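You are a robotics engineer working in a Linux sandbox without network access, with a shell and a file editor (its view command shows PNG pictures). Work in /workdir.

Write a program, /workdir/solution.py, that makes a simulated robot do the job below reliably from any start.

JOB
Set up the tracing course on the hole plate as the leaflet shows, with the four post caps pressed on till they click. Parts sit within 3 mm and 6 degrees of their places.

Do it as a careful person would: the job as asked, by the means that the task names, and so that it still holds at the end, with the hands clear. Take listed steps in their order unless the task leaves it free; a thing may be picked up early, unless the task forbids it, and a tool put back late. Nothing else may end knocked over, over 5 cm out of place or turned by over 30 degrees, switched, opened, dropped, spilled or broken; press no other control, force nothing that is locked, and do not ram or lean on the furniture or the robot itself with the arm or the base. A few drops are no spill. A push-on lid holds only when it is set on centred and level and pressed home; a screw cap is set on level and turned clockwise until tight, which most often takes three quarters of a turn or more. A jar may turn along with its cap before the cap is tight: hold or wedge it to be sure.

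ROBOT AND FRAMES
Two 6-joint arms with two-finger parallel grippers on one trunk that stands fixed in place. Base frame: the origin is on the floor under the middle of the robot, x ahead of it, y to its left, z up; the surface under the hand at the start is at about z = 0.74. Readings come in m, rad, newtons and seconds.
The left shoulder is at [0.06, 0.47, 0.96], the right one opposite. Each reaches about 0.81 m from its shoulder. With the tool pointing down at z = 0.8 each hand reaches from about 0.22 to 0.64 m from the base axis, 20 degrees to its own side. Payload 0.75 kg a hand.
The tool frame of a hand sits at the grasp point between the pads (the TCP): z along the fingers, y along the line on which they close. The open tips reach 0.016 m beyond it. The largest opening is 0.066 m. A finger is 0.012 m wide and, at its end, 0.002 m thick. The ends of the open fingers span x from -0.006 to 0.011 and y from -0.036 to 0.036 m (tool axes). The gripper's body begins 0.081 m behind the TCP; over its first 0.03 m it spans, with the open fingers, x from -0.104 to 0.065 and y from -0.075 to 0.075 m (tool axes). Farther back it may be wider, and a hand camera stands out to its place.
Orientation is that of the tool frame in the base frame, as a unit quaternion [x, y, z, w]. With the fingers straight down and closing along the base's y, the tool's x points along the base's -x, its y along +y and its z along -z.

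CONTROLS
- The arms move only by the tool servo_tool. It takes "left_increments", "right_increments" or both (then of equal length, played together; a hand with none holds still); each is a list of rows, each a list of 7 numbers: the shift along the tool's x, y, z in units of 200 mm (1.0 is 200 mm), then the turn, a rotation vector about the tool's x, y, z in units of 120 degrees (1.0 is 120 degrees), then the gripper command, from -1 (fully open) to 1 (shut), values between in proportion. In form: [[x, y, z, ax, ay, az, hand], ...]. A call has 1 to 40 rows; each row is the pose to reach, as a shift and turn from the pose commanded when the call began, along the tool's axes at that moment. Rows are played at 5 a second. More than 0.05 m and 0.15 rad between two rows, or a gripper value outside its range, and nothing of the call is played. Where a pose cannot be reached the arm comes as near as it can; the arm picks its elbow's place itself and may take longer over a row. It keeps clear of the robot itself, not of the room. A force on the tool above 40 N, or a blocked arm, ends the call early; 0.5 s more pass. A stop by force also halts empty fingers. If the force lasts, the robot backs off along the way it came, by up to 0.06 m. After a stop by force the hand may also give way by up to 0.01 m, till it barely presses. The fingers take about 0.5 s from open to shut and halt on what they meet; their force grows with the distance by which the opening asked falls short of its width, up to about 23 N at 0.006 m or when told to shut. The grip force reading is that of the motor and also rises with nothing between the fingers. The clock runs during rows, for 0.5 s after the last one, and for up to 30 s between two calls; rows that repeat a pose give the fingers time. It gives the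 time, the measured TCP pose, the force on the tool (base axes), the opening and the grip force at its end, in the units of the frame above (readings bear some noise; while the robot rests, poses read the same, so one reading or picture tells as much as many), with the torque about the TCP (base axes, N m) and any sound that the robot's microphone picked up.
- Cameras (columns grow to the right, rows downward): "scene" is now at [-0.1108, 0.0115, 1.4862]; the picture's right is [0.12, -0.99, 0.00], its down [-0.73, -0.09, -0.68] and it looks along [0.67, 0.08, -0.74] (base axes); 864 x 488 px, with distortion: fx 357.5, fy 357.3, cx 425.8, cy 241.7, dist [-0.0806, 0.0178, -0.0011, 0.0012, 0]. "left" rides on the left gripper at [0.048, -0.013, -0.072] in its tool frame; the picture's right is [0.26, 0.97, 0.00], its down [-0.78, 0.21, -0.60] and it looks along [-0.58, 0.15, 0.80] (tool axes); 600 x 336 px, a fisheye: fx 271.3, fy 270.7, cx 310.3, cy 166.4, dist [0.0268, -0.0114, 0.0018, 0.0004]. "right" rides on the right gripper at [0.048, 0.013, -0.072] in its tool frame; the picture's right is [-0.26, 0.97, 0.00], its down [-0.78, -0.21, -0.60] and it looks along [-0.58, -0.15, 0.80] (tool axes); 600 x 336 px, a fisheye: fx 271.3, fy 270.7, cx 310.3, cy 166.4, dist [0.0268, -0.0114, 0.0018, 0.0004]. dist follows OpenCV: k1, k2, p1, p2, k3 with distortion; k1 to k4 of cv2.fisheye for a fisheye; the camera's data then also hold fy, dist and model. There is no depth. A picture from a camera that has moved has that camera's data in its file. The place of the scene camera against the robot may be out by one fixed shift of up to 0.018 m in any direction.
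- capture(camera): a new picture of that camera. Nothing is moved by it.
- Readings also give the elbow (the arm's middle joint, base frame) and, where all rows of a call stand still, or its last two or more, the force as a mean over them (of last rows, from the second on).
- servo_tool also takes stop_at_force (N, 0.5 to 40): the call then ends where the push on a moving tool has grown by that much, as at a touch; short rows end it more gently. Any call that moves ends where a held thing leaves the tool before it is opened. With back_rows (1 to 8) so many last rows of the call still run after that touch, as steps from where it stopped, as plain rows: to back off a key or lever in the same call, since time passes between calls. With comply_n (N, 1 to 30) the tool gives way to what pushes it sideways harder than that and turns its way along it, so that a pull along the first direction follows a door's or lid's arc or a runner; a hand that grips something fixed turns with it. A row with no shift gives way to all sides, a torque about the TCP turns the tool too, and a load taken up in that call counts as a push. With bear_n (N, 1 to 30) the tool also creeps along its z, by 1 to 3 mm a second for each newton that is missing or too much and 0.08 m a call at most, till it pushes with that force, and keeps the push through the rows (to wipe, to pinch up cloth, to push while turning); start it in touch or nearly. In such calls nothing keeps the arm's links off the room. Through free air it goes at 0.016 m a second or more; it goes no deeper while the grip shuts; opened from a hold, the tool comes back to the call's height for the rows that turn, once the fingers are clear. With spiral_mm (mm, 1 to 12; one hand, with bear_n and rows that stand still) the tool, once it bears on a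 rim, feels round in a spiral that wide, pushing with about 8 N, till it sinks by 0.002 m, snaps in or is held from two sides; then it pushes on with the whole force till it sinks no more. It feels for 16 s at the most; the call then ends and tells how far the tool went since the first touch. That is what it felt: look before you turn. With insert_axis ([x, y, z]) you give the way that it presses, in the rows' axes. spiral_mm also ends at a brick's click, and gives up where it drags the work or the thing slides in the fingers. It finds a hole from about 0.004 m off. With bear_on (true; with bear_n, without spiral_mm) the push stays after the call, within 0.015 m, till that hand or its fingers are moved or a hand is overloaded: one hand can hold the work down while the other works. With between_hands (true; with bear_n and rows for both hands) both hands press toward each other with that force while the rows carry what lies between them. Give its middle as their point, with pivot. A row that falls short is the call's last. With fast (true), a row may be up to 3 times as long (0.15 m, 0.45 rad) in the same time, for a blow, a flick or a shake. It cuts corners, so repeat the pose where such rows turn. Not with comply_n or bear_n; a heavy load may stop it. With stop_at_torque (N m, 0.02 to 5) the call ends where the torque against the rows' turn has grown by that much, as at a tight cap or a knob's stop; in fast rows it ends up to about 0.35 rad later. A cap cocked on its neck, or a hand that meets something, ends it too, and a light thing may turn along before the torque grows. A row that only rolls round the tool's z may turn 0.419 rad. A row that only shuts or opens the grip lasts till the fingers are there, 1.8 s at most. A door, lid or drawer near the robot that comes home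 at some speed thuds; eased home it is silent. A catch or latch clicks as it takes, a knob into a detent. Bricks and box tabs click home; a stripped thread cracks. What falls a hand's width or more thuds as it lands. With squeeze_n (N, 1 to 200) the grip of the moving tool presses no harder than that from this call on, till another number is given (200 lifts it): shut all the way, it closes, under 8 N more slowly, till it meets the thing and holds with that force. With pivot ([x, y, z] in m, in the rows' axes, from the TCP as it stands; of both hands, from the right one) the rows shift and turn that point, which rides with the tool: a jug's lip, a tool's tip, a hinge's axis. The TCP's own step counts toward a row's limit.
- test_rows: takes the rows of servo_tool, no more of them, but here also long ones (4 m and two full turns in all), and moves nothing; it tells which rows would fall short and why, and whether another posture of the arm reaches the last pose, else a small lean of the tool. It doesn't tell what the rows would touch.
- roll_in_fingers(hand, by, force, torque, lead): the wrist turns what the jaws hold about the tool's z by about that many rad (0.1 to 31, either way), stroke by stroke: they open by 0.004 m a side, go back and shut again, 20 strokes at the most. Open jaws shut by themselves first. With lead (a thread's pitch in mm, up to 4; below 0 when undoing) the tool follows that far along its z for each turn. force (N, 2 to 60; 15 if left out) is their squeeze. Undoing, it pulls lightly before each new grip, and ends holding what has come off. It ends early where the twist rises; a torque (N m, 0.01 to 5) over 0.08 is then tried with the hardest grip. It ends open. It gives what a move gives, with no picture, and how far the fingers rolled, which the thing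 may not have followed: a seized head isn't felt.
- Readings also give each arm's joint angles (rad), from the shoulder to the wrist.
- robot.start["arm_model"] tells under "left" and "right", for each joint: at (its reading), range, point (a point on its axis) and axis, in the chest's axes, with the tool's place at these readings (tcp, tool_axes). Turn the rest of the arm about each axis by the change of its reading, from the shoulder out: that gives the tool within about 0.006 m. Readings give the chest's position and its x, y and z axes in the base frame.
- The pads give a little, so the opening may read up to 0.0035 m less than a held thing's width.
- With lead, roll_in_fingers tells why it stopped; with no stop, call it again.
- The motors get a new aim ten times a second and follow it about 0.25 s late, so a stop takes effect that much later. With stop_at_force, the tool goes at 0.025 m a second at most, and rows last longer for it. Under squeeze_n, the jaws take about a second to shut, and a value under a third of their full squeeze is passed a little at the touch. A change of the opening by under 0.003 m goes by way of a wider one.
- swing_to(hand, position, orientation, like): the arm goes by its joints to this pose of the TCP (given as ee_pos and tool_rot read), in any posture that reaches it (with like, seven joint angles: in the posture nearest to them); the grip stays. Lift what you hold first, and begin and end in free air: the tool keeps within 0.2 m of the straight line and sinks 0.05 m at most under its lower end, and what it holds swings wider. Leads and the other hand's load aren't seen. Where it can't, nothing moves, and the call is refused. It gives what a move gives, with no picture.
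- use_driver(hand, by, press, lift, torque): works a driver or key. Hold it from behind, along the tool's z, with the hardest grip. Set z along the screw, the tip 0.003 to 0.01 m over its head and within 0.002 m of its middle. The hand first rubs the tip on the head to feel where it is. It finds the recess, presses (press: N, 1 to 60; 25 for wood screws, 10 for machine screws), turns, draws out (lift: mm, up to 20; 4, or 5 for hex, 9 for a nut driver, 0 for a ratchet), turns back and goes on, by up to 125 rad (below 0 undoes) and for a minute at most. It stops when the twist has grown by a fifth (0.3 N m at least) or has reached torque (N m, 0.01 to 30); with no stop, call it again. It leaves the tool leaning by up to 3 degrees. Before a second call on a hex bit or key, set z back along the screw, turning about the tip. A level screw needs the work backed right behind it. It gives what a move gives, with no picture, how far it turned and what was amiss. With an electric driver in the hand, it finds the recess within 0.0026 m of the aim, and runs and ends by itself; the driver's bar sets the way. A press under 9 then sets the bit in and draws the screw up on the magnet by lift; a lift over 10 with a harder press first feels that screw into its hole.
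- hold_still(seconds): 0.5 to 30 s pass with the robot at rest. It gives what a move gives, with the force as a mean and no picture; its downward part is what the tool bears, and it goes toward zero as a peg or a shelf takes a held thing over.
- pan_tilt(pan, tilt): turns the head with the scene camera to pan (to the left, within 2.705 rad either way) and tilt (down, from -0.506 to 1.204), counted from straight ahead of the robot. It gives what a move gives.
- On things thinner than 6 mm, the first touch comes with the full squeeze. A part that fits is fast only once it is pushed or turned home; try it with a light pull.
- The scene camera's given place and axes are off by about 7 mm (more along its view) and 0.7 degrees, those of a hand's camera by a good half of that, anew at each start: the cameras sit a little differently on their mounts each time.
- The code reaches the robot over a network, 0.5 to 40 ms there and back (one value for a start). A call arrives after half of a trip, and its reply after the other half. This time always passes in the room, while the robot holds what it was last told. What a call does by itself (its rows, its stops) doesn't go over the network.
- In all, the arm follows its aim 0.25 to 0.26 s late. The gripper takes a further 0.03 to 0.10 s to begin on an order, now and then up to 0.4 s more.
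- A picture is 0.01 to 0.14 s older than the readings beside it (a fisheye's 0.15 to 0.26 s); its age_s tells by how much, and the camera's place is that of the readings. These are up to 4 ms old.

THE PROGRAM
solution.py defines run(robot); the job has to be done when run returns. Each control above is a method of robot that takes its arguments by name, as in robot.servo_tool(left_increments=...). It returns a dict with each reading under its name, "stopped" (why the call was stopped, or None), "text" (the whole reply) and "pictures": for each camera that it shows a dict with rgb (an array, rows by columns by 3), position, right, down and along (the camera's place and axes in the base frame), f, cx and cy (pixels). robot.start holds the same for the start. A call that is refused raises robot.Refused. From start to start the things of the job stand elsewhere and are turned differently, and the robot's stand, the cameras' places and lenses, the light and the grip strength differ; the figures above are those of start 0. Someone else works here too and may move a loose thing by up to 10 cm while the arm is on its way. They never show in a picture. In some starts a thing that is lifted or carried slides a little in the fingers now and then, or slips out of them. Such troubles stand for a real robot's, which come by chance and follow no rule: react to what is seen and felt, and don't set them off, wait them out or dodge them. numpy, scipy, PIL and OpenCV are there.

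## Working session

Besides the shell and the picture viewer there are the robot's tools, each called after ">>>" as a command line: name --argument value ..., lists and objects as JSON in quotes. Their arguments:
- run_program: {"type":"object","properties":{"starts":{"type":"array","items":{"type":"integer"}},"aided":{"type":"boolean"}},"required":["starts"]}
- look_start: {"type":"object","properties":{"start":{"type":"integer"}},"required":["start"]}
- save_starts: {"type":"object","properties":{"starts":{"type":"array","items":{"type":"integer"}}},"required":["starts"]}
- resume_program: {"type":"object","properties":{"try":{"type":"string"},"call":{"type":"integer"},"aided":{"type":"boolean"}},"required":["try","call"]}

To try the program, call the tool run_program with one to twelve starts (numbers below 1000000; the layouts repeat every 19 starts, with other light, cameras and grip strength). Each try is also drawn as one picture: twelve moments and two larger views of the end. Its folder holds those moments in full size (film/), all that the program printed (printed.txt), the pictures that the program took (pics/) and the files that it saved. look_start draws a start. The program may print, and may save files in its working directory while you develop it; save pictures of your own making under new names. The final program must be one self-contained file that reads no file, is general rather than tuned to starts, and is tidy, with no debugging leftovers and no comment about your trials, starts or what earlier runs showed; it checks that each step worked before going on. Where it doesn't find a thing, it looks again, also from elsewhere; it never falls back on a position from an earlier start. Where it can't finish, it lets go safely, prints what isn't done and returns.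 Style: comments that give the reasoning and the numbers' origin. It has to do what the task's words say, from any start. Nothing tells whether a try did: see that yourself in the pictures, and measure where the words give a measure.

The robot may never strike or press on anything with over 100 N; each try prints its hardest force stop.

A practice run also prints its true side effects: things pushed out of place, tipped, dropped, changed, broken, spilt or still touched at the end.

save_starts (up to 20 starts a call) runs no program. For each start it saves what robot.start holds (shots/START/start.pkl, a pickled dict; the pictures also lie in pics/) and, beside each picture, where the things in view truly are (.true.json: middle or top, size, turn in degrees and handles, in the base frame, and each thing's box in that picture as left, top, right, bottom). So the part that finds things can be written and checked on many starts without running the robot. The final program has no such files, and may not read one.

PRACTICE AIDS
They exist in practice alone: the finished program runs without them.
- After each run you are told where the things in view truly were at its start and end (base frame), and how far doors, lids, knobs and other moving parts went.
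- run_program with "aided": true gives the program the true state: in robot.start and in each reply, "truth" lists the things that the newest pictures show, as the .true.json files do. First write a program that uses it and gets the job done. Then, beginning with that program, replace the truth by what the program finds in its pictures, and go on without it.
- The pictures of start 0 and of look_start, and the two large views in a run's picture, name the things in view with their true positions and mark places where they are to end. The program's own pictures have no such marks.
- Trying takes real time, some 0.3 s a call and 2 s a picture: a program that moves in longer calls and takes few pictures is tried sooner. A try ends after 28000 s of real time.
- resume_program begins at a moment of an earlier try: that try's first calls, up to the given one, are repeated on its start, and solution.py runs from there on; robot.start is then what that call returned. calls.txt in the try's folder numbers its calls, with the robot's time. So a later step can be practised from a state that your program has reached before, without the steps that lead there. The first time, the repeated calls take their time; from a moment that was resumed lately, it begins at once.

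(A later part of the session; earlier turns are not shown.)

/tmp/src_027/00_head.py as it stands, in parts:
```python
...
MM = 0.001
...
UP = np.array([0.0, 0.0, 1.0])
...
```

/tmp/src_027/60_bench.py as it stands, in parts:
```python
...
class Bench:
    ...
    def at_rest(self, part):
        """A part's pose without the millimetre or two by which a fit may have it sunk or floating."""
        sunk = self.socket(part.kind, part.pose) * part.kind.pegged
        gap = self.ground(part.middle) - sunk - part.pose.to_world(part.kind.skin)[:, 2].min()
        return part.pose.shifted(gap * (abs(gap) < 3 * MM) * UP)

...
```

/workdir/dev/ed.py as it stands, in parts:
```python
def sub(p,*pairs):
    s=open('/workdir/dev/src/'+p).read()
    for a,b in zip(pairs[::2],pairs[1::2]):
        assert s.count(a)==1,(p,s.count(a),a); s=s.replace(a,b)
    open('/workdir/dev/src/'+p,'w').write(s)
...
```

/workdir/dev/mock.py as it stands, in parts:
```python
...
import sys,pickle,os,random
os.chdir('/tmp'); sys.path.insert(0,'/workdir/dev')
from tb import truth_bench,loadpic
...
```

```bash
cd /workdir/dev && cat > /tmp/e.py <<'E'
import sys; sys.path.append('/workdir/dev')
from ed import *
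sub('60_bench.py',"gap * (abs(gap) < 3 * MM) * UP","gap * (-3 * MM < gap < 8 * MM) * UP","without the millimetre or two by which","without the few millimetres by which")
E
python3 /tmp/e.py; awk 'length>120' src/*.py; ./mk.sh dlog.py; timeout 500 python3 mock.py 3 0.3 | tail -3; cp -r src /tmp/src_029
```

```text
The course is set up.
calls 625 t 706.0000000000006
```

>>> run_program --starts '[118,119,120,123,124,126,127,128,129,149]'

```text
start 118: the program ran to its end; ended at 1383 s after 1042 calls; force stops 0; side effects: none; picture: runs/029_start118/film.png
truly, at the start (base frame, m): hole plate middle [0.464, -0.009, 0.753], turned -10.0 degrees; start cone middle [0.289, -0.144, 0.769], turned -146.0 degrees; gauge ball middle [0.509, -0.502, 0.773], turned 47.0 degrees; teach point middle [0.435, -0.484, 0.775], turned -153.0 degrees; finish cone middle [0.267, -0.368, 0.75], turned -87.0 degrees; course post middle [0.539, -0.198, 0.784], turned -90.0 degrees; course post middle [0.539, -0.248, 0.784], turned -90.0 degrees; course post middle [0.54, -0.298, 0.784], turned -90.0 degrees; course post middle [0.54, -0.348, 0.784], turned -90.0 degrees; wave contour middle [0.497, 0.231, 0.801], turned -111.0 degrees; zigzag contour middle [0.394, 0.269, 0.803], turned -111.0 degrees; arch contour middle [0.445, 0.25, 0.806], turned -111.0 degrees; spacer ring middle [0.343, 0.326, 0.766], turned -111.0 degrees; spacer ring middle [0.318, 0.26, 0.766], turned -111.0 degrees; post cap middle [0.379, -0.199, 0.771], turned -90.0 degrees; post cap middle [0.379, -0.249, 0.771], turned -90.0 degrees
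truly, at the end (base frame, m): hole plate middle [0.464, -0.009, 0.753], turned -10.0 degrees; start cone middle [0.362, -0.011, 0.777], turned -128.0 degrees; gauge ball middle [0.487, 0.007, 0.781], turned 77.0 degrees; teach point middle [0.441, -0.025, 0.783], turned -102.0 degrees; finish cone middle [0.566, -0.008, 0.777], turned 38.0 degrees; course post middle [0.534, 0.039, 0.784], turned -49.0 degrees; course post middle [0.512, -0.079, 0.784], turned -110.0 degrees; course post middle [0.416, 0.061, 0.784], turned -10.0 degrees; course post middle [0.394, -0.057, 0.784], turned -48.0 degrees; wave contour middle [0.453, -0.068, 0.823], turned -11.0 degrees; zigzag contour middle [0.475, 0.05, 0.825], turned -11.0 degrees; arch contour middle [0.405, 0.002, 0.836], turned -100.0 degrees; spacer ring middle [0.512, -0.079, 0.804], turned 178.0 degrees; spacer ring middle [0.534, 0.039, 0.804], turned -123.0 degrees; post cap middle [0.534, 0.039, 0.818], turned -31.0 degrees; post cap middle [0.512, -0.079, 0.818], turned -101.0 degrees
Looking again: the cap is not where it was
The course is set up.

start 119: the program ran to its end; ended at 1320 s after 1038 calls; force stops 0; side effects: none; picture: runs/029_start119/film.png
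truly, at the start (base frame, m): hole plate middle [0.488, 0.01, 0.753], turned -178.0 degrees; start cone middle [0.539, -0.514, 0.769], turned 66.0 degrees; gauge ball middle [0.496, -0.16, 0.773], turned 27.0 degrees; teach point middle [0.676, -0.321, 0.775], turned 33.0 degrees; finish cone middle [0.401, -0.427, 0.769], turned -25.0 degrees; course post middle [0.565, -0.205, 0.784], turned -90.0 degrees; course post middle [0.565, -0.255, 0.784], turned -90.0 degrees; course post middle [0.565, -0.305, 0.784], turned -90.0 degrees; course post middle [0.565, -0.355, 0.784], turned -90.0 degrees; wave contour middle [0.536, 0.322, 0.795], turned 87.0 degrees; zigzag contour middle [0.422, 0.35, 0.795], turned -8.0 degrees; arch contour middle [0.432, 0.169, 0.798], turned 3.0 degrees; spacer ring middle [0.387, 0.297, 0.766], turned -86.0 degrees; spacer ring middle [0.391, 0.227, 0.766], turned -86.0 degrees; post cap middle [0.405, -0.205, 0.771], turned -90.0 degrees; post cap middle [0.405, -0.255, 0.771], turned -90.0 degrees
truly, at the end (base frame, m): hole plate middle [0.488, 0.01, 0.753], turned -178.0 degrees; start cone middle [0.588, 0.034, 0.777], turned -142.0 degrees; gauge ball middle [0.469, -0.01, 0.781], turned -1.0 degrees; teach point middle [0.508, 0.031, 0.783], turned 65.0 degrees; finish cone middle [0.389, -0.013, 0.777], turned -4.0 degrees; course post middle [0.55, -0.048, 0.784], turned -121.0 degrees; course post middle [0.546, 0.072, 0.784], turned -75.0 degrees; course post middle [0.43, -0.052, 0.784], turned -98.0 degrees; course post middle [0.426, 0.068, 0.784], turned -49.0 degrees; wave contour middle [0.486, 0.07, 0.823], turned -178.0 degrees; zigzag contour middle [0.49, -0.049, 0.825], turned -178.0 degrees; arch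 contour middle [0.548, 0.011, 0.836], turned 92.0 degrees; spacer ring middle [0.426, 0.068, 0.804], turned -93.0 degrees; spacer ring middle [0.431, -0.051, 0.804], turned -114.0 degrees; post cap middle [0.55, -0.048, 0.818], turned 82.0 degrees; post cap middle [0.546, 0.072, 0.818], turned -40.0 degrees
The course is set up.

start 120: the program ran to its end; ended at 1064 s after 871 calls; force stops 0; side effects: none; picture: runs/029_start120/film.png
truly, at the start (base frame, m): hole plate middle [0.393, -0.107, 0.753], turned 97.0 degrees; start cone middle [0.511, -0.524, 0.769], turned 75.0 degrees; gauge ball middle [0.532, -0.241, 0.773], turned -161.0 degrees; teach point middle [0.293, -0.422, 0.775], turned 57.0 degrees; finish cone middle [0.427, -0.542, 0.769], turned -163.0 degrees; course post middle [0.515, -0.305, 0.784], turned -90.0 degrees; course post middle [0.515, -0.355, 0.784], turned -90.0 degrees; course post middle [0.515, -0.405, 0.784], turned -90.0 degrees; course post middle [0.515, -0.455, 0.784], turned -90.0 degrees; wave contour middle [0.575, 0.182, 0.801], turned -85.0 degrees; zigzag contour middle [0.465, 0.172, 0.803], turned -85.0 degrees; arch contour middle [0.52, 0.177, 0.806], turned -85.0 degrees; spacer ring middle [0.394, 0.2, 0.766], turned -85.0 degrees; spacer ring middle [0.401, 0.13, 0.766], turned -85.0 degrees; post cap middle [0.369, -0.317, 0.771], turned 125.0 degrees; post cap middle [0.355, -0.355, 0.771], turned -90.0 degrees
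truly, at the end (base frame, m): hole plate middle [0.393, -0.107, 0.753], turned 97.0 degrees; start cone middle [0.424, -0.204, 0.777], turned 120.0 degrees; gauge ball middle [0.371, -0.09, 0.781], turned -115.0 degrees; teach point middle [0.415, -0.125, 0.783], turned 154.0 degrees; finish cone middle [0.362, -0.011, 0.777], turned -96.0 degrees; course post middle [0.446, -0.041, 0.784], turned -102.0 degrees; course post middle [0.46, -0.16, 0.784], turned -113.0 degrees; course post middle [0.326, -0.055, 0.784], turned -14.0 degrees; course post middle [0.34, -0.174, 0.784], turned -44.0 degrees; wave contour middle [0.453, -0.101, 0.823], turned -83.0 degrees; zigzag contour middle [0.333, -0.115, 0.825], turned -84.0 degrees; arch contour middle [0.4, -0.167, 0.836], turned -173.0 degrees; spacer ring middle [0.326, -0.055, 0.804], turned -118.0 degrees; spacer ring middle [0.446, -0.041, 0.804], turned -97.0 degrees; post cap middle [0.446, -0.041, 0.818], turned 172.0 degrees; post cap middle [0.46, -0.16, 0.818], turned -133.0 degrees
The course is set up.

start 123: the program ran to its end; ended at 1271 s after 974 calls; force stops 0; side effects: none; picture: runs/029_start123/film.png
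truly, at the start (base frame, m): hole plate middle [0.491, 0.02, 0.753], turned -92.0 degrees; start cone middle [0.65, 0.077, 0.769], turned -132.0 degrees; gauge ball middle [0.319, -0.074, 0.773], turned -10.0 degrees; teach point middle [0.542, -0.405, 0.775], turned 10.0 degrees; finish cone middle [0.346, -0.479, 0.769], turned -142.0 degrees; course post middle [0.565, -0.205, 0.784], turned -90.0 degrees; course post middle [0.565, -0.255, 0.784], turned -90.0 degrees; course post middle [0.565, -0.305, 0.784], turned -90.0 degrees; course post middle [0.565, -0.355, 0.784], turned -90.0 degrees; wave contour middle [0.559, 0.271, 0.801], turned -95.0 degrees; zigzag contour middle [0.45, 0.281, 0.803], turned -95.0 degrees; arch contour middle [0.505, 0.276, 0.806], turned -95.0 degrees; spacer ring middle [0.385, 0.322, 0.766], turned -95.0 degrees; spacer ring middle [0.379, 0.252, 0.766], turned -95.0 degrees; post cap middle [0.405, -0.205, 0.771], turned -90.0 degrees; post cap middle [0.405, -0.255, 0.771], turned -90.0 degrees
truly, at the end (base frame, m): hole plate middle [0.491, 0.02, 0.753], turned -92.0 degrees; start cone middle [0.475, 0.12, 0.777], turned -56.0 degrees; gauge ball middle [0.51, -0.001, 0.781], turned -22.0 degrees; teach point middle [0.472, 0.04, 0.783], turned -23.0 degrees; finish cone middle [0.508, -0.081, 0.777], turned -103.0 degrees; course post middle [0.549, -0.043, 0.784], turned -123.0 degrees; course post middle [0.553, 0.077, 0.784], turned -94.0 degrees; course post middle [0.429, -0.038, 0.784], turned -104.0 degrees; course post middle [0.433, 0.082, 0.784], turned -40.0 degrees; wave contour middle [0.431, 0.022, 0.823], turned -92.0 degrees; zigzag contour middle [0.551, 0.017, 0.825], turned 88.0 degrees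; arch contour middle [0.493, 0.079, 0.836], turned -2.0 degrees; spacer ring middle [0.429, -0.038, 0.804], turned 29.0 degrees; spacer ring middle [0.549, -0.043, 0.804], turned -100.0 degrees; post cap middle [0.549, -0.043, 0.818], turned -103.0 degrees; post cap middle [0.553, 0.077, 0.818], turned -103.0 degrees
The course is set up.

start 124: the program ran to its end; ended at 1818 s after 1327 calls; force stops 0; side effects: none; picture: runs/029_start124/film.png
truly, at the start (base frame, m): hole plate middle [0.455, 0.008, 0.753], turned -173.0 degrees; start cone middle [0.63, -0.004, 0.769], turned 83.0 degrees; gauge ball middle [0.666, -0.423, 0.773], turned -54.0 degrees; teach point middle [0.67, -0.295, 0.775], turned -158.0 degrees; finish cone middle [0.649, -0.379, 0.769], turned -41.0 degrees; course post middle [0.563, -0.193, 0.784], turned -89.0 degrees; course post middle [0.564, -0.243, 0.784], turned -89.0 degrees; course post middle [0.565, -0.293, 0.784], turned -89.0 degrees; course post middle [0.566, -0.343, 0.784], turned -89.0 degrees; wave contour middle [0.598, 0.244, 0.801], turned -111.0 degrees; zigzag contour middle [0.495, 0.284, 0.803], turned -111.0 degrees; arch contour middle [0.547, 0.264, 0.806], turned -111.0 degrees; spacer ring middle [0.445, 0.341, 0.766], turned -111.0 degrees; spacer ring middle [0.419, 0.276, 0.766], turned -111.0 degrees; post cap middle [0.403, -0.197, 0.771], turned -89.0 degrees; post cap middle [0.404, -0.247, 0.771], turned -89.0 degrees
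truly, at the end (base frame, m): hole plate middle [0.455, 0.008, 0.753], turned -173.0 degrees; start cone middle [0.552, 0.041, 0.777], turned 98.0 degrees; gauge ball middle [0.438, -0.014, 0.781], turned -7.0 degrees; teach point middle [0.472, 0.031, 0.783], turned -121.0 degrees; finish cone middle [0.359, -0.024, 0.777], turned 36.0 degrees; course post middle [0.523, -0.044, 0.784], turned -116.0 degrees; course post middle [0.507, 0.075, 0.784], turned -45.0 degrees; course post middle [0.403, -0.059, 0.784], turned -23.0 degrees; course post middle [0.388, 0.06, 0.784], turned -43.0 degrees; wave contour middle [0.448, 0.067, 0.823], turned 7.0 degrees; zigzag contour middle [0.463, -0.051, 0.825], turned -172.0 degrees; arch contour middle [0.515, 0.015, 0.836], turned -83.0 degrees; spacer ring middle [0.388, 0.06, 0.804], turned -116.0 degrees; spacer ring middle [0.403, -0.059, 0.804], turned -112.0 degrees; post cap middle [0.523, -0.044, 0.818], turned 97.0 degrees; post cap middle [0.507, 0.075, 0.818], turned -92.0 degrees
Looking again: the cap does not go in
Looking again: the cap is not home
Looking again: the cap is not where it was
The course is set up.

start 126: the program ran to its end; ended at 1099 s after 849 calls; force stops 0; side effects: none; picture: runs/029_start126/film.png
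truly, at the start (base frame, m): hole plate middle [0.438, 0.007, 0.753], turned 31.0 degrees; start cone middle [0.659, -0.273, 0.769], turned -97.0 degrees; gauge ball middle [0.343, -0.207, 0.773], turned -138.0 degrees; teach point middle [0.541, -0.161, 0.775], turned -115.0 degrees; finish cone middle [0.358, -0.463, 0.769], turned 105.0 degrees; course post middle [0.565, -0.205, 0.784], turned -90.0 degrees; course post middle [0.565, -0.255, 0.784], turned -90.0 degrees; course post middle [0.565, -0.305, 0.784], turned -90.0 degrees; course post middle [0.565, -0.355, 0.784], turned -90.0 degrees; wave contour middle [0.555, 0.279, 0.801], turned -89.0 degrees; zigzag contour middle [0.445, 0.277, 0.803], turned -89.0 degrees; arch contour middle [0.5, 0.278, 0.806], turned -89.0 degrees; spacer ring middle [0.376, 0.311, 0.766], turned -89.0 degrees; spacer ring middle [0.378, 0.241, 0.766], turned -89.0 degrees; post cap middle [0.405, -0.205, 0.771], turned -90.0 degrees; post cap middle [0.405, -0.255, 0.771], turned -90.0 degrees
truly, at the end (base frame, m): hole plate middle [0.438, 0.007, 0.753], turned 31.0 degrees; start cone middle [0.362, -0.061, 0.777], turned -67.0 degrees; gauge ball middle [0.445, 0.035, 0.781], turned -120.0 degrees; teach point middle [0.431, -0.02, 0.783], turned -146.0 degrees; finish cone middle [0.514, 0.075, 0.777], turned -95.0 degrees; course post middle [0.52, -0.014, 0.784], turned -27.0 degrees; course post middle [0.459, 0.089, 0.784], turned -41.0 degrees; course post middle [0.356, 0.028, 0.784], turned -92.0 degrees; course post middle [0.417, -0.075, 0.784], turned -48.0 degrees; wave contour middle [0.468, -0.045, 0.823], turned 30.0 degrees; zigzag contour middle [0.407, 0.059, 0.825], turned 30.0 degrees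; arch contour middle [0.386, -0.024, 0.836], turned -60.0 degrees; spacer ring middle [0.459, 0.089, 0.804], turned -53.0 degrees; spacer ring middle [0.52, -0.014, 0.804], turned 35.0 degrees; post cap middle [0.52, -0.014, 0.818], turned -90.0 degrees; post cap middle [0.459, 0.089, 0.818], turned -20.0 degrees
The course is set up.

start 127: the program ran to its end; ended at 1127 s after 879 calls; force stops 0; side effects: none; picture: runs/029_start127/film.png
truly, at the start (base frame, m): hole plate middle [0.448, -0.079, 0.753], turned -87.0 degrees; start cone middle [0.297, -0.106, 0.769], turned -105.0 degrees; gauge ball middle [0.31, 0.042, 0.773], turned 103.0 degrees; teach point middle [0.594, -0.33, 0.775], turned 88.0 degrees; finish cone middle [0.578, -0.042, 0.769], turned -19.0 degrees; course post middle [0.515, -0.255, 0.784], turned -90.0 degrees; course post middle [0.515, -0.305, 0.784], turned -90.0 degrees; course post middle [0.515, -0.355, 0.784], turned -90.0 degrees; course post middle [0.515, -0.405, 0.784], turned -90.0 degrees; wave contour middle [0.473, 0.231, 0.801], turned -88.0 degrees; zigzag contour middle [0.363, 0.226, 0.803], turned -88.0 degrees; arch contour middle [0.418, 0.229, 0.806], turned -88.0 degrees; spacer ring middle [0.294, 0.259, 0.766], turned -88.0 degrees; spacer ring middle [0.297, 0.189, 0.766], turned -88.0 degrees; post cap middle [0.355, -0.255, 0.771], turned -90.0 degrees; post cap middle [0.355, -0.305, 0.771], turned -90.0 degrees
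truly, at the end (base frame, m): hole plate middle [0.448, -0.079, 0.753], turned -87.0 degrees; start cone middle [0.422, 0.02, 0.777], turned -111.0 degrees; gauge ball middle [0.469, -0.098, 0.781], turned 77.0 degrees; teach point middle [0.427, -0.06, 0.783], turned 62.0 degrees; finish cone middle [0.474, -0.177, 0.777], turned -34.0 degrees; course post middle [0.505, -0.015, 0.784], turned -120.0 degrees; course post middle [0.511, -0.135, 0.784], turned -104.0 degrees; course post middle [0.385, -0.023, 0.784], turned -16.0 degrees; course post middle [0.392, -0.142, 0.784], turned -56.0 degrees; wave contour middle [0.388, -0.082, 0.823], turned -87.0 degrees; zigzag contour middle [0.507, -0.075, 0.825], turned 93.0 degrees; arch contour middle [0.444, -0.019, 0.836], turned 3.0 degrees; spacer ring middle [0.392, -0.142, 0.804], turned -124.0 degrees; spacer ring middle [0.511, -0.135, 0.804], turned -93.0 degrees; post cap middle [0.505, -0.015, 0.818], turned -175.0 degrees; post cap middle [0.511, -0.135, 0.818], turned -56.0 degrees
The course is set up.

start 128: the program ran to its end; ended at 1184 s after 921 calls; force stops 0; side effects: none; picture: runs/029_start128/film.png
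truly, at the start (base frame, m): hole plate middle [0.442, -0.054, 0.753], turned 72.0 degrees; start cone middle [0.625, -0.149, 0.769], turned -78.0 degrees; gauge ball middle [0.632, -0.072, 0.773], turned -87.0 degrees; teach point middle [0.654, -0.211, 0.775], turned -139.0 degrees; finish cone middle [0.339, -0.326, 0.769], turned 109.0 degrees; course post middle [0.575, -0.261, 0.784], turned -91.0 degrees; course post middle [0.574, -0.311, 0.784], turned -91.0 degrees; course post middle [0.574, -0.361, 0.784], turned -91.0 degrees; course post middle [0.573, -0.411, 0.784], turned -91.0 degrees; wave contour middle [0.588, 0.217, 0.801], turned -89.0 degrees; zigzag contour middle [0.478, 0.215, 0.803], turned -89.0 degrees; arch contour middle [0.533, 0.216, 0.806], turned -89.0 degrees; spacer ring middle [0.409, 0.249, 0.766], turned -89.0 degrees; spacer ring middle [0.41, 0.179, 0.766], turned -89.0 degrees; post cap middle [0.415, -0.259, 0.771], turned -91.0 degrees; post cap middle [0.414, -0.309, 0.771], turned -91.0 degrees
truly, at the end (base frame, m): hole plate middle [0.442, -0.054, 0.753], turned 72.0 degrees; start cone middle [0.431, -0.155, 0.777], turned -63.0 degrees; gauge ball middle [0.429, -0.028, 0.781], turned -64.0 degrees; teach point middle [0.455, -0.079, 0.783], turned -97.0 degrees; finish cone middle [0.454, 0.048, 0.777], turned 102.0 degrees; course post middle [0.518, -0.015, 0.784], turned -109.0 degrees; course post middle [0.403, 0.022, 0.784], turned -71.0 degrees; course post middle [0.481, -0.129, 0.784], turned -29.0 degrees; course post middle [0.367, -0.092, 0.784], turned -51.0 degrees; wave contour middle [0.499, -0.072, 0.823], turned -108.0 degrees; zigzag contour middle [0.385, -0.034, 0.825], turned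 -108.0 degrees; arch contour middle [0.424, -0.11, 0.836], turned 162.0 degrees; spacer ring middle [0.404, 0.023, 0.804], turned -148.0 degrees; spacer ring middle [0.518, -0.015, 0.804], turned -105.0 degrees; post cap middle [0.518, -0.015, 0.818], turned -59.0 degrees; post cap middle [0.403, 0.022, 0.818], turned -40.0 degrees
The course is set up.

start 129: the program ran to its end; ended at 1740 s after 1345 calls; force stops 0; side effects: none; picture: runs/029_start129/film.png
truly, at the start (base frame, m): hole plate middle [0.491, 0.0, 0.753], turned 1.0 degrees; start cone middle [0.651, -0.038, 0.769], turned -132.0 degrees; gauge ball middle [0.322, -0.171, 0.773], turned -42.0 degrees; teach point middle [0.437, -0.121, 0.775], turned 20.0 degrees; finish cone middle [0.543, -0.42, 0.769], turned 85.0 degrees; course post middle [0.558, -0.197, 0.784], turned -90.0 degrees; course post middle [0.558, -0.247, 0.784], turned -90.0 degrees; course post middle [0.557, -0.297, 0.784], turned -90.0 degrees; course post middle [0.557, -0.347, 0.784], turned -90.0 degrees; wave contour middle [0.619, 0.241, 0.801], turned -92.0 degrees; zigzag contour middle [0.51, 0.245, 0.803], turned -92.0 degrees; arch contour middle [0.565, 0.243, 0.806], turned -92.0 degrees; spacer ring middle [0.443, 0.283, 0.766], turned -92.0 degrees; spacer ring middle [0.452, 0.222, 0.766], turned 112.0 degrees; post cap middle [0.398, -0.197, 0.771], turned -90.0 degrees; post cap middle [0.398, -0.247, 0.771], turned -90.0 degrees
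truly, at the end (base frame, m): hole plate middle [0.491, 0.0, 0.753], turned 1.0 degrees; start cone middle [0.391, -0.022, 0.777], turned 160.0 degrees; gauge ball middle [0.511, 0.02, 0.781], turned -20.0 degrees; teach point middle [0.471, -0.021, 0.783], turned 32.0 degrees; finish cone middle [0.59, 0.022, 0.777], turned 5.0 degrees; course post middle [0.552, -0.059, 0.784], turned -123.0 degrees; course post middle [0.55, 0.061, 0.784], turned -77.0 degrees; course post middle [0.432, -0.062, 0.784], turned -101.0 degrees; course post middle [0.43, 0.059, 0.784], turned -52.0 degrees; wave contour middle [0.492, -0.06, 0.823], turned -179.0 degrees; zigzag contour middle [0.49, 0.059, 0.825], turned 1.0 degrees; arch contour middle [0.431, -0.002, 0.836], turned -89.0 degrees; spacer ring middle [0.55, 0.061, 0.804], turned -74.0 degrees; spacer ring middle [0.552, -0.059, 0.804], turned 124.0 degrees; post cap middle [0.552, -0.059, 0.818], turned -140.0 degrees; post cap middle [0.55, 0.061, 0.818], turned -10.0 degrees
Looking again: the wave contour does not sit in the fingers as it should
The course is set up.

start 149: the program ran to its end; ended at 1387 s after 1000 calls; force stops 0; side effects: none; picture: runs/029_start149/film.png
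truly, at the start (base frame, m): hole plate middle [0.506, -0.07, 0.753], turned -152.0 degrees; start cone middle [0.644, -0.377, 0.769], turned -15.0 degrees; gauge ball middle [0.311, -0.298, 0.75], turned 91.0 degrees; teach point middle [0.306, -0.226, 0.775], turned 98.0 degrees; finish cone middle [0.497, -0.519, 0.769], turned -94.0 degrees; course post middle [0.565, -0.255, 0.784], turned -90.0 degrees; course post middle [0.565, -0.305, 0.784], turned -90.0 degrees; course post middle [0.565, -0.355, 0.784], turned -90.0 degrees; course post middle [0.565, -0.405, 0.784], turned -90.0 degrees; wave contour middle [0.561, 0.205, 0.801], turned -103.0 degrees; zigzag contour middle [0.454, 0.229, 0.803], turned -103.0 degrees; arch contour middle [0.507, 0.217, 0.806], turned -103.0 degrees; spacer ring middle [0.395, 0.278, 0.766], turned -103.0 degrees; spacer ring middle [0.38, 0.21, 0.766], turned -103.0 degrees; post cap middle [0.405, -0.255, 0.771], turned -90.0 degrees; post cap middle [0.405, -0.305, 0.771], turned -90.0 degrees
truly, at the end (base frame, m): hole plate middle [0.506, -0.07, 0.753], turned -152.0 degrees; start cone middle [0.585, -0.005, 0.777], turned 92.0 degrees; gauge ball middle [0.498, -0.097, 0.781], turned -107.0 degrees; teach point middle [0.515, -0.043, 0.783], turned 77.0 degrees; finish cone middle [0.428, -0.135, 0.777], turned -35.0 degrees; course post middle [0.531, 0.011, 0.784], turned -23.0 degrees; course post middle [0.588, -0.094, 0.784], turned -30.0 degrees; course post middle [0.425, -0.045, 0.784], turned -24.0 degrees; course post middle [0.482, -0.151, 0.784], turned -51.0 degrees; wave contour middle [0.478, -0.017, 0.823], turned -152.0 degrees; zigzag contour middle [0.535, -0.122, 0.825], turned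 -151.0 degrees; arch contour middle [0.559, -0.041, 0.836], turned 118.0 degrees; spacer ring middle [0.482, -0.151, 0.804], turned -154.0 degrees; spacer ring middle [0.425, -0.045, 0.804], turned -87.0 degrees; post cap middle [0.531, 0.011, 0.818], turned 87.0 degrees; post cap middle [0.588, -0.094, 0.818], turned 87.0 degrees
The course is set up.
```

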